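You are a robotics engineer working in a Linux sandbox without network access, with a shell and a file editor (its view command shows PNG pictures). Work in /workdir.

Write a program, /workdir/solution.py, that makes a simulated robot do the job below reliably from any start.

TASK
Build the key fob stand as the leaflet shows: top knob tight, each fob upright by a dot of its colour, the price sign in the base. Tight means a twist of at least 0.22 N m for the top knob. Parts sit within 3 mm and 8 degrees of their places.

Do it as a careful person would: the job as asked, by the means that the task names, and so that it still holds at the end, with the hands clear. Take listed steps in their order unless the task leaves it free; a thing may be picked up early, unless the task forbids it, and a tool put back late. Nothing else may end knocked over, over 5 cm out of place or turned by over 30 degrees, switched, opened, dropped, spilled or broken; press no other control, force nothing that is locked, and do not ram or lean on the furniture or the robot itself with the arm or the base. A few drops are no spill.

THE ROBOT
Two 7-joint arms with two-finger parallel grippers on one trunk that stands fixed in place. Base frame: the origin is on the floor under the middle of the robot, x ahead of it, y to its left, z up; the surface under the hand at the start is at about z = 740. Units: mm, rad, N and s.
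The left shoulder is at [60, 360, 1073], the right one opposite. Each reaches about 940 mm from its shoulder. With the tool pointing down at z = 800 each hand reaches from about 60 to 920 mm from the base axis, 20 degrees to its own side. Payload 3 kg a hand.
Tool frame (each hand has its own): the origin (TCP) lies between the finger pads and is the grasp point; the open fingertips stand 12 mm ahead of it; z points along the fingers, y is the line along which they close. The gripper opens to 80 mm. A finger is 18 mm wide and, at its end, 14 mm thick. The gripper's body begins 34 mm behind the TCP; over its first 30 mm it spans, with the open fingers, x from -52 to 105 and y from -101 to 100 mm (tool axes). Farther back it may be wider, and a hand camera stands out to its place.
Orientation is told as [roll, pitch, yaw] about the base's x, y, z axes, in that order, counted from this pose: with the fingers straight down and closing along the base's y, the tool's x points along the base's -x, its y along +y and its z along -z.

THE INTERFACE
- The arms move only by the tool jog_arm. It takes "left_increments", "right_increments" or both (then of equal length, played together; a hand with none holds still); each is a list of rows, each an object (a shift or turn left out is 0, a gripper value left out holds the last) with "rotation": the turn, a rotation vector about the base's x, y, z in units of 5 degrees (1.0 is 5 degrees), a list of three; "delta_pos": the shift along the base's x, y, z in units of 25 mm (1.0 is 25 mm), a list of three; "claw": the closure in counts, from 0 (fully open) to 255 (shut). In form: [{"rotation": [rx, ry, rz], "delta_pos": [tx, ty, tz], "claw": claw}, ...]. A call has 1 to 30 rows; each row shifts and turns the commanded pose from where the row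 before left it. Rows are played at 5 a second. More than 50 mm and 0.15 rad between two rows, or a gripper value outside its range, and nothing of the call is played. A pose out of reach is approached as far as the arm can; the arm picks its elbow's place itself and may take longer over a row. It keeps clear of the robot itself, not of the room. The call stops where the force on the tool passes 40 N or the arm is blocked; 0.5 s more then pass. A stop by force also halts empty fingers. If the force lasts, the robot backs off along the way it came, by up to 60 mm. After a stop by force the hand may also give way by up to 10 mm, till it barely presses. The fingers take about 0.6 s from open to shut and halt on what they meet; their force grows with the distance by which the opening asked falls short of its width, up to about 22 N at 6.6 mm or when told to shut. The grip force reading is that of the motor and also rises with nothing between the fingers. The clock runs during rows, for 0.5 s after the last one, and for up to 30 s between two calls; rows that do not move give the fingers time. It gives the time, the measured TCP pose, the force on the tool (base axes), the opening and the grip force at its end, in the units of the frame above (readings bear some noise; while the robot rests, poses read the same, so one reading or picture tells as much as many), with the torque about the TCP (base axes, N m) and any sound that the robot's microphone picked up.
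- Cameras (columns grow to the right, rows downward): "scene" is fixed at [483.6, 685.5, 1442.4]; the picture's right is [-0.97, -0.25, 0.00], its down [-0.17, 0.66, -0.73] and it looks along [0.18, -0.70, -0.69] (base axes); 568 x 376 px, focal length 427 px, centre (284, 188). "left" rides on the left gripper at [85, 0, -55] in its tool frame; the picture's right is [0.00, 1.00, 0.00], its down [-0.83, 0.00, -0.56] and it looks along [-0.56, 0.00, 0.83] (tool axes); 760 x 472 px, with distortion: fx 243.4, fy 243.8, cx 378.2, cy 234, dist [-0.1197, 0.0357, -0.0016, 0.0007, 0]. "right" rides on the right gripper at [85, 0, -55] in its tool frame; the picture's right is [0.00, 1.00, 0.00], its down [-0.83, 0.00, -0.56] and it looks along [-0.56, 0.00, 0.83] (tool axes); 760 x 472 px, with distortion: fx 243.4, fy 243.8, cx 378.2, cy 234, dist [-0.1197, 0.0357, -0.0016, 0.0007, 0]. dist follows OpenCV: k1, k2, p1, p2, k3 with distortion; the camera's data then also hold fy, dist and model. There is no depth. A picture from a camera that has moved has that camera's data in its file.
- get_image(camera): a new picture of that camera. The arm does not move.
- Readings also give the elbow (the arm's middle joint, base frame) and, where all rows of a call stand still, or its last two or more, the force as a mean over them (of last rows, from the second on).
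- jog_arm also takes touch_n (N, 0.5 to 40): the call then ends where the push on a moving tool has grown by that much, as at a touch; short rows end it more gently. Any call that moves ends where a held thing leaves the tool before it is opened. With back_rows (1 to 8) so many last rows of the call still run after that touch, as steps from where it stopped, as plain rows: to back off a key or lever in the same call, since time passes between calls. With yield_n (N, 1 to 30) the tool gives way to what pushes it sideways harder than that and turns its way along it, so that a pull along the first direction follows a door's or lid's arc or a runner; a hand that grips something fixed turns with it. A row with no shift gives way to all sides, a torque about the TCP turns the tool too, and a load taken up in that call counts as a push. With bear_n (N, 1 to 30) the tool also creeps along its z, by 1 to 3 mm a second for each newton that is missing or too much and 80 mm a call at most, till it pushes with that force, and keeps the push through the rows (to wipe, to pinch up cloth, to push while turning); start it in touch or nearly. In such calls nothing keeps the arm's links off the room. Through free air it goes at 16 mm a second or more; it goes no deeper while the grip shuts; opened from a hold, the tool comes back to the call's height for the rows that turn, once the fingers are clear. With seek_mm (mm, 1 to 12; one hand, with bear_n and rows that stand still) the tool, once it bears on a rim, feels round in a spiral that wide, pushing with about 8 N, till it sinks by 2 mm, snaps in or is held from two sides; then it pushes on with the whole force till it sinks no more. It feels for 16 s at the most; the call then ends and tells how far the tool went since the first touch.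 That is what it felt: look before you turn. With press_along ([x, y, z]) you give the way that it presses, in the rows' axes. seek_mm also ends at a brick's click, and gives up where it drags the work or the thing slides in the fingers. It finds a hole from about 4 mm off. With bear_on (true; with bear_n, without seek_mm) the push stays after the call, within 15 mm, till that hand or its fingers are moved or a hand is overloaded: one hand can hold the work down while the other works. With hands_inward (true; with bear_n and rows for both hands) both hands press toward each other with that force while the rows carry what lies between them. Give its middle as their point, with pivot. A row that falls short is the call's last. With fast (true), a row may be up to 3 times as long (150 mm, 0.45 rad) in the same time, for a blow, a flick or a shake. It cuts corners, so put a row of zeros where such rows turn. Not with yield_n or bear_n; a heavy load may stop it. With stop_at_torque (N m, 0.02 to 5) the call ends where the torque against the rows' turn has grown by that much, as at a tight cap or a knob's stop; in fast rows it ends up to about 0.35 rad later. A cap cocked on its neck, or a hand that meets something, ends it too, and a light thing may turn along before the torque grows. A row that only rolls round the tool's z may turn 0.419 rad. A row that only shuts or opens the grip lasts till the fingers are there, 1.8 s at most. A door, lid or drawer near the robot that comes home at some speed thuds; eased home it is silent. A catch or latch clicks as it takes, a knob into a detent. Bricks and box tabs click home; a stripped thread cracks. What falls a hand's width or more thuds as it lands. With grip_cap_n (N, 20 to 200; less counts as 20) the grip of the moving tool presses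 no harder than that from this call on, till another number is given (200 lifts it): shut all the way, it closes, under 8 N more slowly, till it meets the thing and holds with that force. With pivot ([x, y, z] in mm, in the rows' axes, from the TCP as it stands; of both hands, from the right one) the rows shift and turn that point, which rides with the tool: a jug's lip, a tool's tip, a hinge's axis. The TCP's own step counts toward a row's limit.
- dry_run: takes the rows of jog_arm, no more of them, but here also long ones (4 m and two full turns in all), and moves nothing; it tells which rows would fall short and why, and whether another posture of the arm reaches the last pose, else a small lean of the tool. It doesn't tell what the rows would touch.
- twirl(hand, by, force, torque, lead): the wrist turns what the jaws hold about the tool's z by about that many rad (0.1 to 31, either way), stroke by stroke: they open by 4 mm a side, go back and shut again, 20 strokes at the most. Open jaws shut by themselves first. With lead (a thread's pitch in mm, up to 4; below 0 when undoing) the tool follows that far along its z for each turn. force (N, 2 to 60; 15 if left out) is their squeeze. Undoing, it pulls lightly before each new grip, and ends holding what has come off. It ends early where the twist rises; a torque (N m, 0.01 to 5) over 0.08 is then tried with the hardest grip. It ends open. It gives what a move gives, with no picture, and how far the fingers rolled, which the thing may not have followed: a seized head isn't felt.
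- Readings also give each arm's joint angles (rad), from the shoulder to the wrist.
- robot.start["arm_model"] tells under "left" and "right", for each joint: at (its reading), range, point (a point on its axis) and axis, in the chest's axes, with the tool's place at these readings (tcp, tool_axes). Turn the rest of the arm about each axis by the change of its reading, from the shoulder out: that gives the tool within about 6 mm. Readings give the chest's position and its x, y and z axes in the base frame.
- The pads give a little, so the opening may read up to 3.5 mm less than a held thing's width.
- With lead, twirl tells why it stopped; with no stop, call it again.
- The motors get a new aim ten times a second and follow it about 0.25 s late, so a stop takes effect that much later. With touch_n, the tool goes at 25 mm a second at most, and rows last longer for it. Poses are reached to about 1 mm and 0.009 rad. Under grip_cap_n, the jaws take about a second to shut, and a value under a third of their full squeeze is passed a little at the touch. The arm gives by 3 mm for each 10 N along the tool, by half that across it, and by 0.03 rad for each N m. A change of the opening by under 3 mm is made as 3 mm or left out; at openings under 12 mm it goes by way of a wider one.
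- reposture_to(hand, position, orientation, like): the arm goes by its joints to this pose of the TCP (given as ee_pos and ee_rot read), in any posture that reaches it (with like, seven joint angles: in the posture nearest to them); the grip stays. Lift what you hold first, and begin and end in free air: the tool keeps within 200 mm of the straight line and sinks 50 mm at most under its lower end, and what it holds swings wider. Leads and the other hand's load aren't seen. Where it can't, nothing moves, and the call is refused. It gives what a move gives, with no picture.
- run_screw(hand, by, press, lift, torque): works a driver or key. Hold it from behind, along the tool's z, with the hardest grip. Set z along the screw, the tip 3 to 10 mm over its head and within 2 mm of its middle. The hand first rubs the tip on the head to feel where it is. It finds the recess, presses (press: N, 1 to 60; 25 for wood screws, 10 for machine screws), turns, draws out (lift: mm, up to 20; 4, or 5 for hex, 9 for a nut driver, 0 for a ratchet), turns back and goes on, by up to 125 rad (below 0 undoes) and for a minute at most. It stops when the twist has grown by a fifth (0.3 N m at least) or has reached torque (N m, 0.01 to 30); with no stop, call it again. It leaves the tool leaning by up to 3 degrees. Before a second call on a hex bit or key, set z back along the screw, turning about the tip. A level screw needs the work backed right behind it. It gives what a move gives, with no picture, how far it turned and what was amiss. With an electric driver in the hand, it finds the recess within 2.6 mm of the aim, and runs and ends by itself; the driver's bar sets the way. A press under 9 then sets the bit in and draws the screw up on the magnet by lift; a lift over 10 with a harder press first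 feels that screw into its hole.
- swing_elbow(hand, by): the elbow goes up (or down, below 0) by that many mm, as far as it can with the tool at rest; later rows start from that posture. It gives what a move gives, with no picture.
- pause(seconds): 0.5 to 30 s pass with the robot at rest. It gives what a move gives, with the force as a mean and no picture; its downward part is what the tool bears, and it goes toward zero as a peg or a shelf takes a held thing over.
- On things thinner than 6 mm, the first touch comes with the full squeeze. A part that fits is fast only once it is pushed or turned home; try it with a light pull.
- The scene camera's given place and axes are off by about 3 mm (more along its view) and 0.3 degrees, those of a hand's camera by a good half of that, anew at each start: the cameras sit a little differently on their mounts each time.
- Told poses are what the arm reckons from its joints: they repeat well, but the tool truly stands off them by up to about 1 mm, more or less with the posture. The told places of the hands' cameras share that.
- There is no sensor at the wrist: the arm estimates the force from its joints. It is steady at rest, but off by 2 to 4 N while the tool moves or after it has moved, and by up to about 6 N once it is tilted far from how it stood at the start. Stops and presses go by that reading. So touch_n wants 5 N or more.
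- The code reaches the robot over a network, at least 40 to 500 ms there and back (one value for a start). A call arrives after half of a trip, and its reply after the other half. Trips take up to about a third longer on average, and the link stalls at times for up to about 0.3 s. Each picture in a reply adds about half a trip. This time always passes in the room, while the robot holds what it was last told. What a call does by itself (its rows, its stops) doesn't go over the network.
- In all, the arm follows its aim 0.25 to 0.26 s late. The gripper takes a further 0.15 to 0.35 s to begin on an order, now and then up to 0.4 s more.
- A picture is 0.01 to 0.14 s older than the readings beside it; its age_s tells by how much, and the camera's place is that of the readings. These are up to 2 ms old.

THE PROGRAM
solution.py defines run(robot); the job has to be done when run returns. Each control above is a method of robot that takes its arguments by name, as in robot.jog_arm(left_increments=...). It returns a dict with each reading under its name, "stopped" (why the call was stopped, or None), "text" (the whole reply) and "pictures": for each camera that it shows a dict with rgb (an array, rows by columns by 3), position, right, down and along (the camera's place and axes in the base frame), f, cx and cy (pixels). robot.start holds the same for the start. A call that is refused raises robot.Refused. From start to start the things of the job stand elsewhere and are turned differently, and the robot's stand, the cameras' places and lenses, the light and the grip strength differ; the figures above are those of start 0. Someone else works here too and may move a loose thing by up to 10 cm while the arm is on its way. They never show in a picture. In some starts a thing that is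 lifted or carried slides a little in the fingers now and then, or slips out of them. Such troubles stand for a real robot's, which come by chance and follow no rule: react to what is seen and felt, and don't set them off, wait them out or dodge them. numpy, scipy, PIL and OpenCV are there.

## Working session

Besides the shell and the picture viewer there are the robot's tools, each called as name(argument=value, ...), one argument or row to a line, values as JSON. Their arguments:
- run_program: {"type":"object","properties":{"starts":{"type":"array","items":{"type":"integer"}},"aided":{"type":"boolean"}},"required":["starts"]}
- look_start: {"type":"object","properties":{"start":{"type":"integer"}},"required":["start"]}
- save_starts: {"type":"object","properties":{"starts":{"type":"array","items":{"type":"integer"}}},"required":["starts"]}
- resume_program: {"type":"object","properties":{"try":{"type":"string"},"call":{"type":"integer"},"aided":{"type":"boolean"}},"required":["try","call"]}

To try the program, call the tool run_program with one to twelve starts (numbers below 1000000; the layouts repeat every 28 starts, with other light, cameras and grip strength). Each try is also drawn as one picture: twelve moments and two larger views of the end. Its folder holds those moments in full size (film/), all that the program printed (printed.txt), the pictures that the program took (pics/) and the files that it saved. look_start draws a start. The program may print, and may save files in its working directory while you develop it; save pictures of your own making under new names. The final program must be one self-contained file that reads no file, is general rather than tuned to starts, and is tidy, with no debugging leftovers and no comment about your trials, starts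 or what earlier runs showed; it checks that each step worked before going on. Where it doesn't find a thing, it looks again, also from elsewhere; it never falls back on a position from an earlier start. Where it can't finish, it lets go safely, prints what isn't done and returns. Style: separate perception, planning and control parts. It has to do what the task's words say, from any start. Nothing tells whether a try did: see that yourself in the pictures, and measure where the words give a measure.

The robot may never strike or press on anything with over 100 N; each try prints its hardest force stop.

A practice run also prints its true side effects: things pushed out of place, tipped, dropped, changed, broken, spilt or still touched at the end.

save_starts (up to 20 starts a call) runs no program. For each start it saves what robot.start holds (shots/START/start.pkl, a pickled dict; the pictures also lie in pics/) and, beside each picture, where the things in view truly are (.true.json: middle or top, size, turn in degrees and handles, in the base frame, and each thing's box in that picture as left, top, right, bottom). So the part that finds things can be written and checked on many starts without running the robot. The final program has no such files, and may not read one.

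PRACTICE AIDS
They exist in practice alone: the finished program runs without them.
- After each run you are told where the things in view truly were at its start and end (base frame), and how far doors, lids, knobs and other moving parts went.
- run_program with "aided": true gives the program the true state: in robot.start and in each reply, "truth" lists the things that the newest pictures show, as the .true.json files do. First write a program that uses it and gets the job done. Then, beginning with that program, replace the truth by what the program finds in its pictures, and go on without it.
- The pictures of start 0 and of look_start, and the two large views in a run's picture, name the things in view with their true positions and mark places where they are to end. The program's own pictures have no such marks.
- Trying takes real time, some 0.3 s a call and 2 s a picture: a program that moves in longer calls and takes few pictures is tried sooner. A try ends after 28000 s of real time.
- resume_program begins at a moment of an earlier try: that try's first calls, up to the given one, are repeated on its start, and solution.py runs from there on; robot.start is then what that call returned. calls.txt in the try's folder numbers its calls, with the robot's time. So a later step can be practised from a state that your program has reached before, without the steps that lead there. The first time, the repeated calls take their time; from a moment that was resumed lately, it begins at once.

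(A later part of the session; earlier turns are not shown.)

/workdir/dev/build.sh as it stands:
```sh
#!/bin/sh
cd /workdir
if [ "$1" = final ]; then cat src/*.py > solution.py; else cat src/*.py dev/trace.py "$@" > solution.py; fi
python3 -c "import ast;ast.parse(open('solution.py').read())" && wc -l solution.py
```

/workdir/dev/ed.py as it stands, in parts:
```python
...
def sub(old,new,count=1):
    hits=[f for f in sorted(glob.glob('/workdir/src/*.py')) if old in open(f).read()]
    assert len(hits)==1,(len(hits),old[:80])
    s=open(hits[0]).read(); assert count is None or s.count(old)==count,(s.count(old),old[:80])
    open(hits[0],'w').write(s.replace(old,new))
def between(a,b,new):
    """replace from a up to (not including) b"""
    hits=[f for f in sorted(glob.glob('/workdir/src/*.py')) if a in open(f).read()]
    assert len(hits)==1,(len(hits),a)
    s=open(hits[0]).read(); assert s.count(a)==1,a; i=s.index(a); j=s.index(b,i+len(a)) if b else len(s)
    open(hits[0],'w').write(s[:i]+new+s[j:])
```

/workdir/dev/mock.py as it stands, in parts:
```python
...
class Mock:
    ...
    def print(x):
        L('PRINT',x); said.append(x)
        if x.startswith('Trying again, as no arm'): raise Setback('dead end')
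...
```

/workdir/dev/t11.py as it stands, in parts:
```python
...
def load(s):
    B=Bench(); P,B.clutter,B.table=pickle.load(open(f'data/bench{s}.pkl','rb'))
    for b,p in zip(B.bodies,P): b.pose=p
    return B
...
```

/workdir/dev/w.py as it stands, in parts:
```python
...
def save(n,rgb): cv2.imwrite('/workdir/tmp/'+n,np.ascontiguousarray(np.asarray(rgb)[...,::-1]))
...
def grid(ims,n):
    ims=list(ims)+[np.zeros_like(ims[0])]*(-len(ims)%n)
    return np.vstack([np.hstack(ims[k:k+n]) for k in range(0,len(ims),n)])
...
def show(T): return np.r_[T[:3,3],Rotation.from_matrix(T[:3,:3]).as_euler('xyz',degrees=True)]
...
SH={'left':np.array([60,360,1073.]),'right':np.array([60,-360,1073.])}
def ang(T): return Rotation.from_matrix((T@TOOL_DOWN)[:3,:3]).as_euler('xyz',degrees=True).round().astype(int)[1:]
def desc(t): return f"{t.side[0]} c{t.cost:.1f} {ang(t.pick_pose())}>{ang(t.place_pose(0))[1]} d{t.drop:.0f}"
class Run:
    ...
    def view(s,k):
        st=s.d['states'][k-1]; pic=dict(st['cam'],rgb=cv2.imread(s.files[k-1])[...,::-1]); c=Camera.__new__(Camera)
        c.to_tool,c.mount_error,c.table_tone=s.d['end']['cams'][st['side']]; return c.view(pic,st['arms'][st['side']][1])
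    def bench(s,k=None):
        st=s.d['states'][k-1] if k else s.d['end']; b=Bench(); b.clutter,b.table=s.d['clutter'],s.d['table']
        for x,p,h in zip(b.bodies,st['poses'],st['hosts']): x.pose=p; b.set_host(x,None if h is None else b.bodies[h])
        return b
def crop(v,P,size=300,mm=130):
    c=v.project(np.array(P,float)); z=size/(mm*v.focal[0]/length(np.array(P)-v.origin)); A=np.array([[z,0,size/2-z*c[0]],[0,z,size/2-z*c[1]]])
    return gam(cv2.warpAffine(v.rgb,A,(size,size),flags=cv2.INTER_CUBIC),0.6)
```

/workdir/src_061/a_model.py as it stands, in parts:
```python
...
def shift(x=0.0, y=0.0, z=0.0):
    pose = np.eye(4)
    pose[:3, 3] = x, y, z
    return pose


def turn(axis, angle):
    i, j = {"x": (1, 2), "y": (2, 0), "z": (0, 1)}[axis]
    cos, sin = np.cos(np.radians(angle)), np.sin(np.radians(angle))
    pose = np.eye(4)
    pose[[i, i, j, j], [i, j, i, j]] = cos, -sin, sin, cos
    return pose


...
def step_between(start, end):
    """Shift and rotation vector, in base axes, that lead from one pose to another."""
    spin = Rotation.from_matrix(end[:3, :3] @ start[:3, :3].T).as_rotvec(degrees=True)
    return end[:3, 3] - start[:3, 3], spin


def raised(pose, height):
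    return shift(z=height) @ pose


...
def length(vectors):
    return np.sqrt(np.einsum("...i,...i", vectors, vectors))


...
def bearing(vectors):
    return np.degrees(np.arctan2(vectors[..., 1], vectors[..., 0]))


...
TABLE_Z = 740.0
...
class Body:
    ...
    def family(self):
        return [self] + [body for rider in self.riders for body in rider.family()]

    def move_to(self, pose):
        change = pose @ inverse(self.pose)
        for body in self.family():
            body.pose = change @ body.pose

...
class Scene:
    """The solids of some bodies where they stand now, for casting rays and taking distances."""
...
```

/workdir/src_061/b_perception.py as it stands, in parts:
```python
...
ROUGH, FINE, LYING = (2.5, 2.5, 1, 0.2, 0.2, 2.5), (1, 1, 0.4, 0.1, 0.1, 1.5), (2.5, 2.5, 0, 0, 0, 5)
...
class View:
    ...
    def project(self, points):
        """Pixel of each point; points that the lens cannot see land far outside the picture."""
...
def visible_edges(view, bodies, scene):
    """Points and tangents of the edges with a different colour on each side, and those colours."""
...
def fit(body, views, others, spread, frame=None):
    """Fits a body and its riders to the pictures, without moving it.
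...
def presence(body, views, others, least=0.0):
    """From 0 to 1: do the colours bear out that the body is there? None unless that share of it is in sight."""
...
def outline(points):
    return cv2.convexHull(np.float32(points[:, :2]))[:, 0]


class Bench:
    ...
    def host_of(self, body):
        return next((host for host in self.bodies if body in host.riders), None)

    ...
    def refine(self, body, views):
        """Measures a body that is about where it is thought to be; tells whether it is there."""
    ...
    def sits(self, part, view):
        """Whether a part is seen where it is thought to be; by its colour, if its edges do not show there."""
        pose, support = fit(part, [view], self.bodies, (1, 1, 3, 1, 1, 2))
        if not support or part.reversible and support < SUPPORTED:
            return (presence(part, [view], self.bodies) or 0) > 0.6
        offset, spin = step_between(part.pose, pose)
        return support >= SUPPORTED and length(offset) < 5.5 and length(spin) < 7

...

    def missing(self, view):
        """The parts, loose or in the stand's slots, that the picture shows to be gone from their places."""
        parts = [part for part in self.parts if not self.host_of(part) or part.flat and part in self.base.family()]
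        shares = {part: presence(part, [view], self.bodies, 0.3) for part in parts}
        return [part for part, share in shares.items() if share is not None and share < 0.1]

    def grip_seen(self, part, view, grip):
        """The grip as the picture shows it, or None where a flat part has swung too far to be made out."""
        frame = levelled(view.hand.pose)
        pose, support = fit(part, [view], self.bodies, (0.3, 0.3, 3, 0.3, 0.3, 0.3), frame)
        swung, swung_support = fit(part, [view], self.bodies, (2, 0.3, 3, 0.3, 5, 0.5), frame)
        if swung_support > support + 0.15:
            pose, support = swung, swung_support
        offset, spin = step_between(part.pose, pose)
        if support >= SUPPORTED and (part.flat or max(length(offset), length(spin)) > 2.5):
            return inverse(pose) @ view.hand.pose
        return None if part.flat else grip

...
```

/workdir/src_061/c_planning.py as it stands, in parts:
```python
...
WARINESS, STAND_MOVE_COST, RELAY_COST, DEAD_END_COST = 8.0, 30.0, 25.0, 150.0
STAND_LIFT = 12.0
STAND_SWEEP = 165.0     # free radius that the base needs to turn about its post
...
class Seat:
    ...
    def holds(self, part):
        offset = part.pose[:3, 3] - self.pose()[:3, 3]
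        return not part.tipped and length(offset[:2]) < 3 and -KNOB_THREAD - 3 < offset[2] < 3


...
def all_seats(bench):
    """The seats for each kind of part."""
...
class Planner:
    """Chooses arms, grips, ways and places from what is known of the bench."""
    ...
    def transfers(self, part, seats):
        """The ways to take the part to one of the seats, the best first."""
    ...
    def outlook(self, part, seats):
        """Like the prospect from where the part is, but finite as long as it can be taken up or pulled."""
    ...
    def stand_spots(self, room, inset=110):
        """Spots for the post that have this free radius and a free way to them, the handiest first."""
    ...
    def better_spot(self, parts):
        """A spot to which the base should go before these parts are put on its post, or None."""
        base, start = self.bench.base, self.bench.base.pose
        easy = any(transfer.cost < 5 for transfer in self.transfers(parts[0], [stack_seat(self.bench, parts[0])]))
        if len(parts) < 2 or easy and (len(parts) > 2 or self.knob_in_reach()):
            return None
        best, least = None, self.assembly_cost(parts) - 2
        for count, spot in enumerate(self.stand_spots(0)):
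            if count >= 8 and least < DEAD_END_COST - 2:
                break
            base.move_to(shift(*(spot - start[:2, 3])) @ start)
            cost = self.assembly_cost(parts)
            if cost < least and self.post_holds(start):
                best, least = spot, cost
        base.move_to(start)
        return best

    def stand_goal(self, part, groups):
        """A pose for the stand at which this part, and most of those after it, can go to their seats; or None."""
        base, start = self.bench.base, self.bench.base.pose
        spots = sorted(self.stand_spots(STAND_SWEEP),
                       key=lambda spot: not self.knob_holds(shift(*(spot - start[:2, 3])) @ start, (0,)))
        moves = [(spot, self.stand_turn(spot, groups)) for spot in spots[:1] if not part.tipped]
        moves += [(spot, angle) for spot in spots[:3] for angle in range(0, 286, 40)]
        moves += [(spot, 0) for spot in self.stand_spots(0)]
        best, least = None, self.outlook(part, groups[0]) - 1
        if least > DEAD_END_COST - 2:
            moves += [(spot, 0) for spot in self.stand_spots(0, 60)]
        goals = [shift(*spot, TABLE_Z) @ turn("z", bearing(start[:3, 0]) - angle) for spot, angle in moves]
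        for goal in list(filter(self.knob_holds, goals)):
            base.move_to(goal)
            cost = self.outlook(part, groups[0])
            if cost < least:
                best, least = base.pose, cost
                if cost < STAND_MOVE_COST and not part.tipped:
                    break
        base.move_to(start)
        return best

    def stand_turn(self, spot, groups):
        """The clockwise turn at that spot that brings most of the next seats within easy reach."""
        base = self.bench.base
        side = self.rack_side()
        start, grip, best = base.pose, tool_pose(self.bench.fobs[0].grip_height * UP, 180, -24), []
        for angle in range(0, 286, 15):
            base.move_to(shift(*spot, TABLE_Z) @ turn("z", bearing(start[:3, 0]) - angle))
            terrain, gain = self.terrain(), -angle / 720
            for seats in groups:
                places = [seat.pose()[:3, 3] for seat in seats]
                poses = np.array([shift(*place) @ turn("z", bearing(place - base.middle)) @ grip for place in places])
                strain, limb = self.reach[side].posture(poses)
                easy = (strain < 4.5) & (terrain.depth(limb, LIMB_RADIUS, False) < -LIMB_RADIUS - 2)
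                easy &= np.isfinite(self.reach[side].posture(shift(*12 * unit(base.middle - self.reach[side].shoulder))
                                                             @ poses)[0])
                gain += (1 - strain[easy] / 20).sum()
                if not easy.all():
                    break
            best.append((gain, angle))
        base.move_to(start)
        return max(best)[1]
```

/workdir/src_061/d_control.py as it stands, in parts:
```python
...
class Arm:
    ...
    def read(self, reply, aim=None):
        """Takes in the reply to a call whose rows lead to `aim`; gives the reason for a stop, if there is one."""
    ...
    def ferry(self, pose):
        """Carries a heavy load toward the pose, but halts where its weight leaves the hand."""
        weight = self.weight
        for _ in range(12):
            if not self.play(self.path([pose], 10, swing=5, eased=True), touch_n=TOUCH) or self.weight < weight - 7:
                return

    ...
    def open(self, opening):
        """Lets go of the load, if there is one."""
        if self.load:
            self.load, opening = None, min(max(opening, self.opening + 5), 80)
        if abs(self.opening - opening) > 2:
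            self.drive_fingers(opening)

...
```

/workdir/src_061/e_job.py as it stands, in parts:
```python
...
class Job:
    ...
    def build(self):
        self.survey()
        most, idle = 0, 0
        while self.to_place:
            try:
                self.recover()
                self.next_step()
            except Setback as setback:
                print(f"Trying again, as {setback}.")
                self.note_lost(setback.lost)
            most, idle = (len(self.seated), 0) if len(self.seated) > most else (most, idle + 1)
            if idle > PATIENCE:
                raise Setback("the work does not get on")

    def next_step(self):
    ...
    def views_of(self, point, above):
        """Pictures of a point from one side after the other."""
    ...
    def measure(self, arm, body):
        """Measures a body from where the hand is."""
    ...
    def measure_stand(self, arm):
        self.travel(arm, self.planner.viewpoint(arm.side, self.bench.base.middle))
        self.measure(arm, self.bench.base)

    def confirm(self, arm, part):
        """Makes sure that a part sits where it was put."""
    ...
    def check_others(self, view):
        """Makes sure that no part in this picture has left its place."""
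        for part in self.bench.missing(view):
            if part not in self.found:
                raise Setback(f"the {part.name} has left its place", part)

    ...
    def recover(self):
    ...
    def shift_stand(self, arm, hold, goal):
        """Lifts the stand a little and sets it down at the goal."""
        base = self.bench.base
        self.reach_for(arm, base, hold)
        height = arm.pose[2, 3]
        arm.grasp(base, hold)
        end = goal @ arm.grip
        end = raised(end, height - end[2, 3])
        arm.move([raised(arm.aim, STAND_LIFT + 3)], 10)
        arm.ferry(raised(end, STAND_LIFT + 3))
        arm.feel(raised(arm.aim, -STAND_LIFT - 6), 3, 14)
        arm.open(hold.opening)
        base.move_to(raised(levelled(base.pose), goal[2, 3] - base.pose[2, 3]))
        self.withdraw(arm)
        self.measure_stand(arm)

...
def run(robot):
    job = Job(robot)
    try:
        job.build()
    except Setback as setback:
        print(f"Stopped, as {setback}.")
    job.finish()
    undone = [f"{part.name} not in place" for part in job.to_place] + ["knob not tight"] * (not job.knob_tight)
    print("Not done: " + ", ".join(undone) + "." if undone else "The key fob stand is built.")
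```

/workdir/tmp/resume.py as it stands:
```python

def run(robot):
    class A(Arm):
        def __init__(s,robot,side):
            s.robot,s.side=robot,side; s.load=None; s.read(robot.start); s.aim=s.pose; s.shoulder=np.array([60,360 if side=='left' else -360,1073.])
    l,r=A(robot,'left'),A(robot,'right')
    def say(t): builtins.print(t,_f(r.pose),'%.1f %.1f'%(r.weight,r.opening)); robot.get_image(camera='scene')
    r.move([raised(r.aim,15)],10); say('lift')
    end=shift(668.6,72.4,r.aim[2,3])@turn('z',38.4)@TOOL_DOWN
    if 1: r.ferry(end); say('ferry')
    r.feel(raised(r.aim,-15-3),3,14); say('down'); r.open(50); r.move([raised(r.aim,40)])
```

```bash
cd /workdir && grep -n "^def visible_edges" -A112 src/b_perception.py; sed -n 604,630p src/b_perception.py; grep -n "^SUPPORTED\|^FINE\|^SIGHTED\|^ROUGH\|^LYING" src/*.py
```

```text
129:def visible_edges(view, bodies, scene):
130-    """Points and tangents of the edges with a different colour on each side, and those colours."""
131-    points, tangents = [], []
132-    for body in bodies:
133-        eye = apply(inverse(body.pose), view.origin)
134-        for solid in body.solids:
135-            if solid.colour != UNKNOWN:
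136-                local, along = solid.edges(3 * length(eye - solid.frame[:3, 3]) / view.focal[0], eye)
137-                points.append(apply(body.pose, local))
138-                tangents.append(along @ body.pose[:3, :3].T)
139-    points, tangents = np.vstack(points), np.vstack(tangents)
140-    sight, distance = unit(points - view.origin), length(points - view.origin)
141-    across = unit(np.cross(tangents, sight))
142-    rays = sight + np.array([-2, -0.2, 0.2, 2])[:, None, None] * across / view.focal[0]
143-    depth, solid = (found.reshape(4, -1) for found in scene.cast(view.origin, unit(rays).reshape(-1, 3)))
144-    colour = scene.colours[solid]
145-    keep = (view.shows(view.project(points), 8) & (colour != UNKNOWN).all(0) & (depth[1:3].min(0) > distance - 4)
146-            & (colour[0] == colour[1]) & (colour[1] != colour[2]) & (colour[2] == colour[3]))
147-    return points[keep], tangents[keep], colour[0, keep], colour[3, keep]
148-
149-
150-def measure_edges(view, bodies, scene, reach):
151-    """Looks up to `reach` mm to either side of each visible edge of the bodies."""
152-    points, tangents, before, after = visible_edges(view, bodies, scene)
153-    if not len(points):
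154-        return Edges(*[np.zeros((0, 3))] * 4)
155-    pixels = view.project(points)
156-    along = unit(view.project(points + 0.1 * tangents) - pixels)
157-    normal = np.c_[along[:, 1], -along[:, 0]]
158-    gradient = np.stack([((view.project(points + 0.1 * axis) - pixels) * normal).sum(1) * 10
159-                         for axis in np.eye(3)], 1)
160-    span = np.ceil(np.clip(reach * np.percentile(length(gradient), 80), 3, 30)) + 2
161-    steps = np.arange(-span, span + 0.1, 0.5)
162-    line = pixels[:, None] + steps[:, None] * normal[:, None]
163-    profile = np.mean([sample(view.rgb, line + aside * along[:, None], cv2.INTER_CUBIC) for aside in (-1, 0, 1)], 0)
164-    slope = length(profile[:, 4:-2] - profile[:, 2:-4])
165-    low, middle, high = slope[:, :-2], slope[:, 1:-1], slope[:, 2:]
166-    offsets = steps[4:-4] + 0.25 * (low - high) / np.minimum(low + high - 2 * middle, -1e-6)
167-    tones = view.tones(profile) * TONE_WEIGHTS
168-    wanted = (TONE_MEANS[after] - TONE_MEANS[before]) * TONE_WEIGHTS
169-    agreement = np.einsum("nsc,nc->ns", tones[:, 8:] - tones[:, :-8], wanted / (wanted ** 2).sum(1)[:, None])
170-    peak = middle >= ndimage.maximum_filter1d(slope, 7, axis=1)[:, 1:-1]
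171-    quality = np.clip(agreement / 0.45, 0, 1) ** 2 * peak * (middle > 2)
172-    best = np.argsort(np.abs(steps[4:-4]) * 0.3 / span - quality, axis=1)[:, :3]
173-    quality = np.take_along_axis(quality, best, 1)
174-    return Edges(points, gradient, np.take_along_axis(offsets, best, 1) * (quality > 0), quality)
175-
176-
177-def solve_edges(edges, frame, spread, so_far, window):
178-    """The small motion, in `frame`, that lays the model's edges on those found, and how well each lies."""
179-    pull = edges.gradient @ frame[:3, :3]
180-    jacobian = np.c_[pull, np.radians(np.cross(apply(inverse(frame), edges.points), pull))]
181-    prior = np.diag(1 / np.maximum(spread, 1e-3) ** 2)
182-    step, weight = np.zeros(6), np.zeros(len(pull))
183-    for width in np.geomspace(max(window, 0.6), 0.6, 12):
184-        miss = (edges.offsets - (jacobian @ step)[:, None]) / width
185-        likely = edges.quality * np.exp(-0.5 * miss ** 2)
186-        likely /= likely.sum(1, keepdims=True) + 0.1
187-        weight, trust = likely.sum(1), 1 / max(width, 1.0) ** 2
188-        step = np.linalg.solve(trust * jacobian.T @ (weight[:, None] * jacobian) + prior,
189-                               trust * jacobian.T @ (likely * edges.offsets).sum(1) - prior @ so_far)
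190-    return step, weight
191-
192-
193-def fit(body, views, others, spread, frame=None):
194-    """Fits a body and its riders to the pictures, without moving it.
195-
196-    `spread` tells how far it may be off along and about the axes of `frame` (by default those of
197-    the base, at the body). Gives the pose and the share of the visible edges that bear it out.
198-    """
199-    family, start, spread = body.family(), body.pose, np.array(spread, float)
200-    frame = shift(*start[:3, 3]) if frame is None else frame
201-    others = [other for other in others if other not in family]
202-    total, reach, weight = np.zeros(6), 2 * spread[:3].max() + 1, ()
203-    for _ in range(5):
204-        found = [measure_edges(view, family, Scene(family + others + [view.hand]), reach) for view in views]
205-        edges = Edges(*(np.vstack([getattr(one, name) for one in found]) for name in Edges.__annotations__))
206-        if len(edges.points) < 8:
207-            weight = ()
208-            break
209-        step, weight = solve_edges(edges, frame, spread, total, reach * np.median(length(edges.gradient)) / 2)
210-        total += step
211-        body.move_to(frame @ motion(total) @ inverse(frame) @ start)
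212-        reach = max(reach / 3, 1.5)
213-        if length(step) < 0.25:
214-            break
215-    pose = body.pose
216-    body.move_to(start)
217-    return pose, float(np.mean(weight)) if len(weight) else 0.0
218-
219-
220-class TopView:
221-    """Several pictures laid over one grid of the table, at any height."""
222-
223-    def __init__(self, views, area=WORK_AREA, cell=CELL):
224-        self.views, self.cell = views, cell
225-        self.grid = np.stack(np.mgrid[area[0]:area[1]:cell, area[2]:area[3]:cell], -1)
226-        self._layers = {}
227-
228-    def sights(self, z):
229-        """For each picture: the pixel of each cell, its distance, and whether it is in sight."""
230-        points = np.dstack([self.grid, np.full(self.grid.shape[:2], z)])
231-        for view in self.views:
232-            pixels = np.float32(view.project(points))
233-            seen = view.shows(pixels) & (sample(view.behind_hand, pixels, cv2.INTER_NEAREST) == 0)
234-            yield view, pixels, np.float32(length(points - view.origin)), seen
235-
236-    def layer(self, z, colour):
237-        """How likely each cell at that height is to be of that colour, and how likely not to be."""
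238-        if (z, colour) not in self._layers:
239-            total, weights, least = 0.0, 1e-6, 1.0
240-            for view, pixels, distance, seen in self.sights(z):
241-                odds, weight = sample(view.colour_odds[colour], pixels), seen * (300 / distance) ** 3
        return True

    def hunt(self, part, views, area, likely):
        """Sightings of a part in any attitude. One in which it lies or stands squarely is preferred."""
        hunt = Hunt(part, views, self.besides(part))
        free = [hunt.sighting(pose, (2, 2, 2, 6, 6, 6)) for pose in hunt.proposals(area)]
        likely = likely + [self.resting(part, righted(part, pose, range(3)), 6)[0] for _, pose in free]
        square = [hunt.sighting(pose, LYING, RESTING_BONUS) for pose in likely]
        if self.host_of(part) and not part.tipped:
            square.append(hunt.sighting(part.pose, FINE, 2 * RESTING_BONUS))
        leaning = [(score, pose) for score, pose in free if np.abs(righted(part, pose)[2, :3]).max() < 0.99]
        return [(score, hunt.right_way_round(pose)) for score, pose in leaning + square
                if replace(part, pose=pose).surface(8)[:, 2].min() > TABLE_Z - 5]

    def resting(self, part, pose, gap):
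        """The pose brought up out of what is under the part, or down on it by at most `gap`; and what that is."""
        trial, floor, host = replace(part, pose=pose), TABLE_Z, None
        for other in self.besides(part):
            depth = Scene([other]).cast(trial.middle, -UP[None])[0][0]
            if other.symmetry and not other.flat and depth < 40 and trial.middle[2] - depth > floor:
                floor, host = trial.middle[2] - depth, other
        height = trial.surface(4)[:, 2].min() - floor
        on_post = length((trial.middle - self.base.middle)[:2]) < 8
        return raised(pose, -height * (-5 < height < gap)), self.base if on_post else host


src/b_perception.py:6:SIGHTED, SUPPORTED = 0.42, 0.38     # the least score of a sighting, and the least support of a fit
src/b_perception.py:9:ROUGH, FINE, LYING = (2.5, 2.5, 1, 0.2, 0.2, 2.5), (1, 1, 0.4, 0.1, 0.1, 1.5), (2.5, 2.5, 0, 0, 0, 5)
```

```bash
cd /workdir && nproc && cat > tmp/st.py <<'E'
import os; os.environ['OMP_NUM_THREADS']=os.environ['OPENBLAS_NUM_THREADS']='1'
exec(open('/workdir/dev/w.py').read())
import re
from multiprocessing import Pool
def one(name):
    R=Run(name); out=[]; log=open(R.dir+'/log.txt').read()
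    based={int(x) for x in re.findall(r'fit refine base pic (\d+)',log)}; sat={int(x) for x in re.findall(r'fit sits [a-z ]+ pic (\d+)',log)}
    N=len(R.d['states'])
    for k in range(1,N+1):
        st=R.d['states'][k-1]
        if k not in based|sat or len(st['todo'])>12: continue
        b=R.bench(k); v=R.view(k)
        if k in based and not b.refine(b.base,[v]): continue
        for i,f in enumerate(b.bodies):
            if f in b.parts and f.flat and i not in st['todo']:
                n=len(visible_edges(v,[f],Scene(b.bodies+[v.hand]))[0]); pr=presence(f,[v],b.bodies,0.3)
                if n<8: continue
                pose,sup=fit(f,[v],b.bodies,(1,1,3,1,1,2)); o,s=step_between(f.pose,pose)
                out.append((name,k,i,n,sup,length(o),length(s),-1 if pr is None else pr,length(f.middle-v.origin),length(v.project(f.middle)-v.centre),k in sat,st['arms'][st['side']][2] is not None))
    return out
if __name__=='__main__':
    names=[d.split('/')[-1] for d in sorted(glob.glob('runs/06[01]_start*'))]
    with Pool(os.cpu_count()) as p: A=sum(p.map(one,names,1),[])
    pickle.dump(A,open('tmp/st.pkl','wb')); print(len(A))
E
time python3 tmp/st.py
```

```text
2
2866
real	1m26.322s
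user	2m45.561s
sys	0m0.811s
```

```bash
cd /workdir && cat > tmp/st2.py <<'E'
import pickle,numpy as np
A=pickle.load(open('tmp/st.pkl','rb'))
bad=[a for a in A if a[0]=='061_start219' and a[2]==9 and a[1]>=42]; good=[a for a in A if a not in bad]
for a in bad[:34]: print(a[1],'n',a[3],'sup %.2f o %.1f s %.1f pr %.2f dist %.0f px %.0f'%a[4:10])
G=np.array([a[3:10] for a in good])
for lo,hi in ((8,15),(15,20),(20,25),(25,30),(30,40),(40,999)):
  for vis in (0,1):
    m=(G[:,0]>=lo)&(G[:,0]<hi)&((G[:,4]>=0)==vis)
    if m.any(): print(lo,hi,vis,m.sum(),'sup',np.percentile(G[m,1],[0,1,5,25,50]).round(2),'o',np.percentile(G[m,2],[50,99,100]).round(1),'s',np.percentile(G[m,3],[50,99,100]).round(1),'<.38:',(G[m,1]<.38).sum())
E
python3 tmp/st2.py
```

```text
42 n 20 sup 0.42 o 2.6 s 0.7 pr 0.88 dist 251 px 49
44 n 34 sup 0.55 o 3.8 s 1.8 pr 0.78 dist 201 px 121
45 n 31 sup 0.60 o 2.5 s 2.3 pr 0.84 dist 215 px 92
48 n 20 sup 0.22 o 0.5 s 0.3 pr 0.53 dist 253 px 71
51 n 18 sup 0.15 o 0.3 s 0.3 pr 0.66 dist 259 px 69
53 n 44 sup 0.30 o 1.0 s 4.0 pr 0.62 dist 145 px 104
54 n 45 sup 0.33 o 0.2 s 2.1 pr 0.63 dist 146 px 106
55 n 45 sup 0.32 o 0.5 s 2.4 pr 0.63 dist 145 px 105
56 n 41 sup 0.36 o 0.7 s 0.7 pr 0.65 dist 145 px 111
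57 n 37 sup 0.16 o 3.7 s 4.0 pr 0.52 dist 163 px 82
59 n 41 sup 0.07 o 0.4 s 1.3 pr 0.47 dist 141 px 107
60 n 36 sup 0.15 o 8.4 s 0.9 pr 0.64 dist 162 px 86
62 n 24 sup 0.02 o 0.6 s 0.3 pr 0.28 dist 210 px 105
63 n 22 sup 0.09 o 1.5 s 1.0 pr 0.33 dist 225 px 110
65 n 40 sup 0.21 o 0.7 s 0.3 pr 0.64 dist 148 px 140
66 n 38 sup 0.22 o 2.0 s 0.4 pr 0.62 dist 171 px 161
68 n 24 sup 0.54 o 7.9 s 4.4 pr 0.54 dist 214 px 103
69 n 22 sup 0.62 o 5.1 s 4.0 pr 0.60 dist 229 px 106
76 n 22 sup 0.07 o 0.6 s 0.3 pr 0.54 dist 237 px 115
77 n 24 sup 0.21 o 1.1 s 0.1 pr 0.69 dist 234 px 17
8 15 0 161 sup [0.   0.   0.   0.49 0.77] o [0.7 1.8 2.2] s [0.5 1.7 1.8] <.38: 35
8 15 1 80 sup [0.   0.52 0.73 0.85 0.89] o [0.6 1.4 1.9] s [0.5 1.4 1.7] <.38: 1
15 20 0 55 sup [0.4  0.48 0.58 0.77 0.83] o [0.7 1.5 1.5] s [1.5 2.1 2.2] <.38: 0
15 20 1 203 sup [0.67 0.73 0.78 0.86 0.88] o [0.7 1.9 2. ] s [1.  2.3 2.9] <.38: 0
20 25 0 99 sup [0.44 0.55 0.65 0.82 0.88] o [0.8 1.9 2.2] s [0.8 2.1 2.3] <.38: 0
20 25 1 645 sup [0.75 0.78 0.81 0.87 0.89] o [0.8 2.6 3. ] s [1.7 3.  3.3] <.38: 0
25 30 0 7 sup [0.75 0.76 0.76 0.78 0.8 ] o [0.7 1.1 1.2] s [0.3 0.5 0.5] <.38: 0
25 30 1 548 sup [0.72 0.75 0.79 0.85 0.89] o [0.8 1.9 2.5] s [1.2 2.9 4.7] <.38: 0
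30 40 0 1 sup [0.85 0.85 0.85 0.85 0.85] o [0.7 0.7 0.7] s [0.3 0.3 0.3] <.38: 0
30 40 1 736 sup [0.62 0.72 0.77 0.83 0.87] o [0.8 4.4 6.4] s [1.4 2.6 3. ] <.38: 0
40 999 1 311 sup [0.67 0.73 0.79 0.85 0.88] o [0.7 4.1 4.4] s [1.2 2.7 2.8] <.38: 0
```

```bash
cd /workdir && cat > tmp/e1.py <<'E'
exec(open('dev/ed.py').read())
sub('''ROUGH, FINE, LYING = (2.5, 2.5, 1, 0.2, 0.2, 2.5), (1, 1, 0.4, 0.1, 0.1, 1.5), (2.5, 2.5, 0, 0, 0, 5)
''','''ROUGH, FINE = (2.5, 2.5, 1, 0.2, 0.2, 2.5), (1, 1, 0.4, 0.1, 0.1, 1.5)
LYING, SEATED = (2.5, 2.5, 0, 0, 0, 5), (1, 1, 3, 1, 1, 2)
''')
sub("fit(part, [view], self.bodies, (1, 1, 3, 1, 1, 2))","fit(part, [view], self.bodies, SEATED)")
between('''    def missing(self, view):''','''    def grip_seen(''','''    def missing(self, view):
        """The parts, loose or in the stand's slots, that the picture shows to be out of their places."""
        for part in self.parts:
            slotted = part.flat and not part.tipped and part in self.base.family()
            share = presence(part, [view], self.bodies, 0.3) if slotted or not self.host_of(part) else None
            if share is None:
                continue
            # A part that has tipped out of its slot may still show its colour there, but not its outline.
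            if share < 0.1 or slotted and 0 < fit(part, [view], self.bodies, SEATED)[1] < 0.5:
                yield part

''')
between('''        best, least = None, self.outlook(part, groups[0]) - 1
''','''    def stand_turn(''','''        if self.outlook(part, groups[0]) > DEAD_END_COST - 1:
            moves += [(spot, 0) for spot in self.stand_spots(0, 60)]
        for batch in (moves, itertools.product(spots[3:], range(0, 286, 40))):
            goals = [shift(*spot, TABLE_Z) @ turn("z", bearing(start[:3, 0]) - angle) for spot, angle in batch]
            best = self.best_goal(part, groups[0], list(filter(self.knob_holds, goals)))
            if best is not None:
                return best
        return None

    def best_goal(self, part, seats, goals):
        """That one of these poses for the stand which betters the part's outlook the most, or None."""
        base, start = self.bench.base, self.bench.base.pose
        best, least = None, self.outlook(part, seats) - 1
        for goal in goals:
            base.move_to(goal)
            cost = self.outlook(part, seats)
            if cost < least:
                best, least = base.pose, cost
                if cost < STAND_MOVE_COST and not part.tipped:
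                    break
        base.move_to(start)
        return best

''')
sub('''        base, start = self.bench.base, self.bench.base.pose
        spots = sorted(self.stand_spots(STAND_SWEEP),''','''        start = self.bench.base.pose
        spots = sorted(self.stand_spots(STAND_SWEEP),''')
sub('''        while self.to_place:
            try:
                self.recover()
                self.next_step()
''','''        while self.to_place or self.lost:
            try:
                self.recover()
                self.next_step()
                if not self.to_place:
                    self.inspect()
''')
sub('''        self.measure(arm, self.bench.base)

''','''        self.check_others(self.measure(arm, self.bench.base))

    def inspect(self):
        """Looks the finished stand over from several sides."""
        for view in itertools.islice(self.views_of(self.bench.base.middle, 120), 5):
            self.check_others(view)

''')
sub('''        height = arm.pose[2, 3]
''','''        height, unladen = arm.pose[2, 3], arm.weight
''')
sub('''        arm.ferry(raised(end, STAND_LIFT + 3))
''','''        if arm.weight > unladen + 4:    # else it has not come up with the hand, and would rock as it is dragged
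            arm.ferry(raised(end, STAND_LIFT + 3))
''')
sub('''    undone = [f"{part.name} not in place" for part in job.to_place] + ["knob not tight"] * (not job.knob_tight)
''','''    undone = [f"{part.name} not in place" for part in job.bench.parts if part in job.to_place + job.lost]
    undone += ["knob not tight"] * (not job.knob_tight)
''')
E
cat dev/ed.py; python3 tmp/e1.py && diff -r src src_061 | head -150; python3 dev/lint.py; sed -n 5,11p src/b_perception.py
```

```text
import glob
def sub(old,new,count=1):
    hits=[f for f in sorted(glob.glob('/workdir/src/*.py')) if old in open(f).read()]
    assert len(hits)==1,(len(hits),old[:80])
    s=open(hits[0]).read(); assert count is None or s.count(old)==count,(s.count(old),old[:80])
    open(hits[0],'w').write(s.replace(old,new))
def between(a,b,new):
    """replace from a up to (not including) b"""
    hits=[f for f in sorted(glob.glob('/workdir/src/*.py')) if a in open(f).read()]
    assert len(hits)==1,(len(hits),a)
    s=open(hits[0]).read(); assert s.count(a)==1,a; i=s.index(a); j=s.index(b,i+len(a)) if b else len(s)
    open(hits[0],'w').write(s[:i]+new+s[j:])
diff -r src/b_perception.py src_061/b_perception.py
9,10c9
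< ROUGH, FINE = (2.5, 2.5, 1, 0.2, 0.2, 2.5), (1, 1, 0.4, 0.1, 0.1, 1.5)
< LYING, SEATED = (2.5, 2.5, 0, 0, 0, 5), (1, 1, 3, 1, 1, 2)
---
> ROUGH, FINE, LYING = (2.5, 2.5, 1, 0.2, 0.2, 2.5), (1, 1, 0.4, 0.1, 0.1, 1.5), (2.5, 2.5, 0, 0, 0, 5)
560c559
<         pose, support = fit(part, [view], self.bodies, SEATED)
---
>         pose, support = fit(part, [view], self.bodies, (1, 1, 3, 1, 1, 2))
574,582c573,576
<         """The parts, loose or in the stand's slots, that the picture shows to be out of their places."""
<         for part in self.parts:
<             slotted = part.flat and not part.tipped and part in self.base.family()
<             share = presence(part, [view], self.bodies, 0.3) if slotted or not self.host_of(part) else None
<             if share is None:
<                 continue
<             # A part that has tipped out of its slot may still show its colour there, but not its outline.
<             if share < 0.1 or slotted and 0 < fit(part, [view], self.bodies, SEATED)[1] < 0.5:
<                 yield part
---
>         """The parts, loose or in the stand's slots, that the picture shows to be gone from their places."""
>         parts = [part for part in self.parts if not self.host_of(part) or part.flat and part in self.base.family()]
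>         shares = {part: presence(part, [view], self.bodies, 0.3) for part in parts}
>         return [part for part, share in shares.items() if share is not None and share < 0.1]
diff -r src/c_planning.py src_061/c_planning.py
725c725
<         start = self.bench.base.pose
---
>         base, start = self.bench.base, self.bench.base.pose
731c731,732
<         if self.outlook(part, groups[0]) > DEAD_END_COST - 1:
---
>         best, least = None, self.outlook(part, groups[0]) - 1
>         if least > DEAD_END_COST - 2:
733,744c734,735
<         for batch in (moves, itertools.product(spots[3:], range(0, 286, 40))):
<             goals = [shift(*spot, TABLE_Z) @ turn("z", bearing(start[:3, 0]) - angle) for spot, angle in batch]
<             best = self.best_goal(part, groups[0], list(filter(self.knob_holds, goals)))
<             if best is not None:
<                 return best
<         return None
< 
<     def best_goal(self, part, seats, goals):
<         """That one of these poses for the stand which betters the part's outlook the most, or None."""
<         base, start = self.bench.base, self.bench.base.pose
<         best, least = None, self.outlook(part, seats) - 1
<         for goal in goals:
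---
>         goals = [shift(*spot, TABLE_Z) @ turn("z", bearing(start[:3, 0]) - angle) for spot, angle in moves]
>         for goal in list(filter(self.knob_holds, goals)):
746c737
<             cost = self.outlook(part, seats)
---
>             cost = self.outlook(part, groups[0])
diff -r src/e_job.py src_061/e_job.py
40c40
<         while self.to_place or self.lost:
---
>         while self.to_place:
44,45d43
<                 if not self.to_place:
<                     self.inspect()
159,164c157
<         self.check_others(self.measure(arm, self.bench.base))
< 
<     def inspect(self):
<         """Looks the finished stand over from several sides."""
<         for view in itertools.islice(self.views_of(self.bench.base.middle, 120), 5):
<             self.check_others(view)
---
>         self.measure(arm, self.bench.base)
442c435
<         height, unladen = arm.pose[2, 3], arm.weight
---
>         height = arm.pose[2, 3]
447,448c440
<         if arm.weight > unladen + 4:    # else it has not come up with the hand, and would rock as it is dragged
<             arm.ferry(raised(end, STAND_LIFT + 3))
---
>         arm.ferry(raised(end, STAND_LIFT + 3))
471,472c463
<     undone = [f"{part.name} not in place" for part in job.bench.parts if part in job.to_place + job.lost]
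<     undone += ["knob not tight"] * (not job.knob_tight)
---
>     undone = [f"{part.name} not in place" for part in job.to_place] + ["knob not tight"] * (not job.knob_tight)
ARITY 1111 lean_of(poses).apply(unit((flange - self.shoulder) * (1, 1, 0)))
ARITY 1138 lean.inv().apply(-pose[:3, 0])
undefined set()
foreign attributes Refused T __annotations__ accumulate all any append argmax argmin as_matrix as_rotvec astype copy default_rng extend fromkeys get inv items join max min permutation pop ravel repeat reshape reverse shape solve sum svd tolist transpose
long []
CELL = 3.0
SIGHTED, SUPPORTED = 0.42, 0.38     # the least score of a sighting, and the least support of a fit
RESTING_BONUS = 0.06    # a part is likelier to lie or stand than to lean
# How far a thing may be off, along and about each axis.
ROUGH, FINE = (2.5, 2.5, 1, 0.2, 0.2, 2.5), (1, 1, 0.4, 0.1, 0.1, 1.5)
LYING, SEATED = (2.5, 2.5, 0, 0, 0, 5), (1, 1, 3, 1, 1, 2)
WORK_AREA = (330.0, 1140.0, -690.0, 750.0)
```

```bash
cd /workdir && cat > tmp/e1.py <<'E'
exec(open('dev/ed.py').read())
sub("# else it has not come up with the hand, and would rock as it is dragged","# else it has not come up with the hand")
E
python3 tmp/e1.py; cat > tmp/st.py <<'E'
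import os; os.environ['OMP_NUM_THREADS']=os.environ['OPENBLAS_NUM_THREADS']='1'
exec(open('/workdir/dev/w.py').read())
import re
from multiprocessing import Pool
def one(name):
    R=Run(name); out=[]; log=open(R.dir+'/log.txt').read()
    based={int(x) for x in re.findall(r'fit refine base pic (\d+)',log)}
    N=len(R.d['states']); c=0
    for k in range(1,min(N,110)+1):
        st=R.d['states'][k-1]
        if len(st['todo'])>12 or st['arms'][st['side']][2] is not None: continue
        b=R.bench(k); v=R.view(k); c+=1
        if k in based and not b.refine(b.base,[v]): continue
        for f in b.missing(v):
            i=b.bodies.index(f)
            if i not in st['todo']: out.append((k,i,round(presence(f,[v],b.bodies,0.3),2),round(fit(f,[v],b.bodies,SEATED)[1],2),len(visible_edges(v,[f],Scene(b.bodies+[v.hand]))[0])))
    return name,c,out
if __name__=='__main__':
    names=[d.split('/')[-1] for d in sorted(glob.glob('runs/06[01]_start*')+glob.glob('runs/05[89]_start*'))]
    with Pool(2) as p: A=p.map(one,names,1)
    print(sum(a[1] for a in A))
    for n,c,o in A:
        if o: print(n,o[:8])
E
time python3 tmp/st.py; cat > tmp/a.py <<'E'
exec(open('/workdir/dev/w.py').read())
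R=Run('061_start219'); b=R.bench(85); P=Planner(b,SH); f=[x for x in b.fobs if x.tipped][0]
S=all_seats(b)['green fob']; seats=[s for s in S if not any(s.holds(x) for x in b.fobs)]
t=time.time(); g=P.stand_goal(f,[seats]); print(g is not None and show(g),time.time()-t)
b.base.move_to(g); print([desc(t) for t in P.transfers(f,seats)[:3]])
E
python3 tmp/a.py
```

```text
1485
061_start219 [(42, 9, 0.88, 0.42, 20), (48, 9, 0.53, 0.22, 20), (51, 9, 0.66, 0.15, 18), (57, 9, 0.52, 0.16, 37), (60, 9, 0.64, 0.15, 36), (63, 9, 0.33, 0.09, 22), (66, 9, 0.62, 0.22, 38), (72, 9, 0.36, 0.11, 8)]
[ 743.63   33.97  740.      0.      0.   -172.43] 41.70238733291626
real	2m12.923s
user	4m18.738s
sys	0m1.184s
Traceback (most recent call last):
  File "/workdir/tmp/a.py", line 5, in <module>
    b.base.move_to(g); print([desc(t) for t in P.transfers(f,seats)[:3]])
                              ~~~~^^^
  File "<string>", line 52, in desc
TypeError: Transfer.place_pose() takes 1 positional argument but 2 were given
```

```bash
cd /workdir && sed -i 's/t.place_pose(0)/t.place_pose()/' dev/w.py && python3 dev/mkresume.py 061_start219 42 'job.note_lost(b.bodies[9])' 'len(job.to_place)<10'
```

```text
2589 solution.py
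```

resume_program(
  try="061_start219",
  call=245,
)

```text
start 219: the program ran to its end; ended at 950 s after 210 calls; force stops 0; side effects: stand red3 is still touched; picture: runs/065_start219/film.png
truly, at the start (base frame, mm): stand base middle [660.0, 15.0, 847.0], turned -111.0 degrees; short sleeve middle [631.0, 306.0, 750.0], turned 103.0 degrees; long sleeve middle [513.0, 163.0, 767.0], turned -58.0 degrees; orange sleeve middle [625.0, 214.0, 762.0], turned 21.0 degrees; large tier middle [818.0, 231.0, 755.0], turned 8.0 degrees; small tier middle [756.0, -256.0, 755.0], turned 163.0 degrees; red key fob middle [487.0, -81.0, 778.0], turned -105.0 degrees; blue key fob middle [472.0, -141.0, 778.0], turned -105.0 degrees; red key fob middle [526.0, -91.0, 778.0], turned -105.0 degrees; blue key fob middle [510.0, -151.0, 778.0], turned -105.0 degrees; red key fob middle [565.0, -101.0, 778.0], turned -105.0 degrees; blue key fob middle [549.0, -161.0, 778.0], turned -105.0 degrees; red key fob middle [603.0, -112.0, 778.0], turned -105.0 degrees; blue key fob middle [588.0, -172.0, 778.0], turned -105.0 degrees; green key fob middle [456.0, -201.0, 778.0], turned -105.0 degrees; green key fob middle [494.0, -211.0, 778.0], turned -105.0 degrees
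truly, at the end (base frame, mm): stand base middle [681.0, 157.0, 847.0], turned 103.0 degrees; long sleeve middle [651.0, 151.0, 841.0], turned 150.0 degrees; orange sleeve middle [651.0, 151.0, 920.0], turned -132.0 degrees; large tier middle [651.0, 151.0, 799.0], turned -167.0 degrees; small tier middle [651.0, 151.0, 883.0], turned 12.0 degrees; red key fob middle [675.0, 172.0, 803.0], turned 45.0 degrees; blue key fob middle [472.0, -141.0, 778.0], turned -105.0 degrees; red key fob middle [668.0, 76.0, 822.0], turned -167.0 degrees; blue key fob middle [510.0, -151.0, 778.0], turned -105.0 degrees; red key fob middle [726.0, 168.0, 822.0], turned 104.0 degrees; blue key fob middle [549.0, -161.0, 778.0], turned -105.0 degrees; red key fob middle [367.0, 539.0, 1060.0], turned -89.0 degrees; blue key fob middle [588.0, -172.0, 778.0], turned -105.0 degrees; green key fob middle [456.0, -201.0, 778.0], turned -105.0 degrees; green key fob middle [494.0, -211.0, 778.0], turned -105.0 degrees; green key fob middle [533.0, -221.0, 778.0], turned -105.0 degrees
[180] red fob does not go into its place.
[192] red fob has slipped from the fingers.
[194] robot refuses reposture_to (it found no way there; nothing moved).
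[194] robot refuses reposture_to (it found no way there; nothing moved).
[194] robot refuses reposture_to (it found no way there; nothing moved).
[194] robot refuses reposture_to (it found no way there; nothing moved).
[194] robot refuses reposture_to (it found no way there; nothing moved).
[194] robot refuses reposture_to (it found no way there; nothing moved).
[194] robot refuses reposture_to (it found no way there; nothing moved).
[194] robot refuses reposture_to (it found no way there; nothing moved).
[194] robot refuses reposture_to (it found no way there; nothing moved).
[194] robot refuses reposture_to (it found no way there; nothing moved).
[194] robot refuses reposture_to (it found no way there; nothing moved).
[194] robot refuses reposture_to (it found no way there; nothing moved).
[194] robot refuses reposture_to (it found no way there; nothing moved).
[194] robot refuses reposture_to (it found no way there; nothing moved).
[194] Stopped, as the work does not get on.
[194] On the way out, the robot refuses reposture_to (it found no way there; nothing moved).
[194] On the way out, the robot refuses reposture_to (it found no way there; nothing moved).
[194] Not done: red fob not in place, blue fob not in place, blue fob not in place, blue fob not in place, blue fob 
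calls 194 pics 12 sim 943.8 real 448 heard []
```

```bash
cd /workdir && W=190 dev/lg 065_start219 0 45; W=170 dev/lg 065_start219 176 194 all | head -30; cat > tmp/a.py <<'E'
exec(open('/workdir/dev/w.py').read())
R=Run('065_start219'); ims=[]
for k in range(1,9):
    b=R.bench(k); v=R.view(k)
    im=crop(v,b.bodies[9].middle,320,200).copy(); cv2.putText(im,str(k),(5,20),0,0.7,(255,255,0),2); ims.append(im)
save('a.png',grid(ims,4))
E
python3 tmp/a.py
```

```text
0 > find base
1 dry 14 every row is in reach
3 dry 12 every row is in reach
7 dry 6 every row is in reach
10 search base pic 2 2 True [649.8 154.6 847.5] z [0.0, 0.0, 1.0] xz -0.00 None
10 > find red fob
11 dry 6 every row is in reach
14 dry 5 every row is in reach
16 search red fob pic 4 2 False [724.3 171.6 822.] z [-0.0, 0.0, 1.0] xz 0.00 large tier
17 dry 11 every row is in reach
19 search red fob pic 5 3 False [724.3 171.6 822.] z [-0.0, 0.0, 1.0] xz 0.00 large tier
20 dry 16 every row is in reach
22 search red fob pic 6 4 False [724.3 171.6 822.] z [-0.0, 0.0, 1.0] xz 0.00 large tier
23 dry 17 every row is in reach
24 dry 23 every row is in reach
24 = choose -> T(left red fob c10.9 pick[603.3 -111.2 782.3 0.1 -24.2 -14.6] place[633.4 228.9 826.8 0. -24. -77.2] drop0)
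28 fit refine rack pic 7 [530. -157. 739.8 0.1 -0.2 -14.5] d [0.21 -0.85 0.86 0.01 -0.17 0.09] sup 0.74 pres 0.98
28 fit refine red fob pic 7 [604.4 -112.2 743.4 0. -0.2 -14.7] d [0.86 -0.26 -0.66 -0.01 0.01 -0.18] sup 0.78 pres 0.91
30 = feel [604.4 -112.2 782.4 0. -24. -14.7] -> 0.93
34 fit refine base pic 8 [648.8 154.6 739.4 0.2 0 102.6] d [-0.98 -0.01 -0.6 0.01 0.16 -0.09] sup 0.68 pres 0.89
34 fit refine large tier pic 8 [649.3 154.9 783.2 0.1 -0.1 102.8] d [-0.06 0.11 -0.02 0.05 0.09 0.16] sup 0.68 pres 0.94
34 fit grip_seen red fob pic 8 [633.9 230.1 814.8 -0.1 0 -77.1] d [0.99 -0.04 0.61 0.18 -0.42 0.02] sup 0.64 pres 
34 fit grip_seen red fob pic 8 [633.3 232. 815. -0.2 4.6 -77.] d [2.9 0.07 0.79 0.28 -5.07 0.05] sup 0.66 pres 
36 jog l 11 {t6.0} [632.8 228.3 840.2] [0.7 -24. -77.4] F [1.6 1.7 -0.5] Tz 0.28 w 26.9 STOP 7  touch
38 jog l 7 {t6.0} [632.5 228.1 840.2] [0.8 -24. -77.4] F [1.3 1.4 1.] Tz 0.14 w 26.9 STOP 3  touch
38 = feel [632.7 228.1 823.4 0.3 -24. -77.3] -> 16.75
41 jog l 7 {t6.0} [633. 227.6 840.8] [0.3 -24.2 -77.2] F [-0.7 -0.4 -1.3] Tz 0.28 w 27.0 STOP 3  touch
43 jog l 7 {t6.0} [633.3 227.2 840.4] [0.3 -24.2 -77.7] F [1.6 2.1 -0.1] Tz 0.18 w 27.0 STOP 4  touch
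43 = feel [633. 227.1 823.4 0.3 -24. -77.3] -> 16.95
176 jog l 8 {t6.0} [629.1 227.6 840.] [1.4 -54.2 -79.] F [3. 0.5 0.8] Tz -0.08 w 27.0 STOP 4  touch
177 jog l 1 [629.3 227.6 841.8] [1.5 -54.2 -79.] F [2.2 2.8 -1.5] Tz -0.07 w 27.0 
178 jog l 7 {t6.0} [629.1 227.7 839.7] [1.5 -54.2 -79.] F [2.5 2.2 -0.5] Tz -0.03 w 27.0 STOP 3  touch
178 = feel [629.3 227.8 822.5 1.4 -54.2 -78.7] -> 17.21
179 jog l 1 [629.4 227.4 843.3] [1.5 -54.2 -79.] F [2.6 1.4 1.2] Tz 0.05 w 27.0 
180 jog l 8 [633.1 228.9 853.6] [0.3 -24.1 -77.4] F [0.8 0.7 -1.6] Tz 0.06 w 27.0 
180 PRINT Trying again, as the red fob does not go into its place.
181 jog l 25 [604.7 -112.9 808.2] [0.1 -23.8 -14.6] F [3.2 1.9 -0.8] Tz 0.10 w 27.0 
182 pic 12 left
182 fit refine rack pic 12 [529.8 -156.8 740.1 0. 0 -14.6] d [-0.24 0.22 0.25 0.03 -0.03 -0.16] sup 0.72 pres 0.96
182 fit grip_seen red fob pic 12 [589.5 -109. 771.2 -0.4 30.7 -14.] d [0.21 -0.43 -1.74 -0.1 -0.23 -0.04] sup 0.89 pres 
182 fit grip_seen red fob pic 12 [588.2 -108.6 772.2 -0.3 34.2 -14.] d [1.59 -0.44 -0.72 -0.1 -3.73 -0.1] sup 0.91 pres 
183 jog l 8 [599.1 -111. 808.] [1.5 -54.5 -16.3] F [1.8 1.6 -0.6] Tz 0.02 w 27.0 
184 jog l 10 {t6.0} [598.8 -110. 803.4] [1.5 -54.4 -16.3] F [-2. 3.4 6.3] Tz -0.26 w 27.0 STOP 4  touch
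185 jog l 1 [598.8 -110.5 805.9] [1.5 -54.5 -16.3] F [1.3 3. -2.1] Tz -0.32 w 27.0 
186 jog l 9 {t6.0} [599.1 -110.7 805.] [1.2 -54.3 -16.] F [0.3 2.2 1.9] Tz -0.10 w 27.0 STOP 3  touch
186 = feel [599.3 -110.8 780.3 1.2 -54.4 -16.2] -> 24.67
187 jog l 1 [598.7 -110.5 807.] [1.5 -54.5 -16.3] F [1.1 2.5 -1.9] Tz -0.15 w 27.0 
188 jog l 1 [600.7 -111. 807.6] [1.5 -54.5 -16.3] F [0.7 1.7 -1.] Tz -0.03 w 27.0 
189 jog l 9 {t6.0} [601.4 -111.1 804.4] [0.5 -54.3 -15.6] F [0.3 1.5 0.3] Tz 0.10 w 27.0 STOP 4  touch
190 jog l 1 [600.9 -111.3 806.6] [0.7 -54.3 -15.8] F [1.8 2.5 -2.1] Tz 0.03 w 27.0 
191 jog l 9 {t6.0} [600.3 -111.9 804.3] [0.4 -54.2 -15.5] F [0.4 1. 0.1] Tz 0.03 w 27.0 STOP 3  touch
191 = feel [600.3 -111. 780.3 1.2 -54.4 -16.2] -> 23.97
192 jog l 1 [600.3 -111.2 807.8] [0.8 -54.3 -15.8] F [0.8 2.3 0.4] Tz -0.11 w 19.5 
192 PRINT Trying again, as the red fob has slipped from the fingers.
192 > find red fob
194 jog l 24 [389.6 539.2 1079.7] [0. 0. -0.3] F [1.2 0.1 -1.6] Tz 0.24 w 19.4 
194 REFUSED reposture_to it found no way there; nothing moved
194 PRINT Trying again, as the robot refuses reposture_to (it found no way there; nothing moved).
194 > find red fob
```

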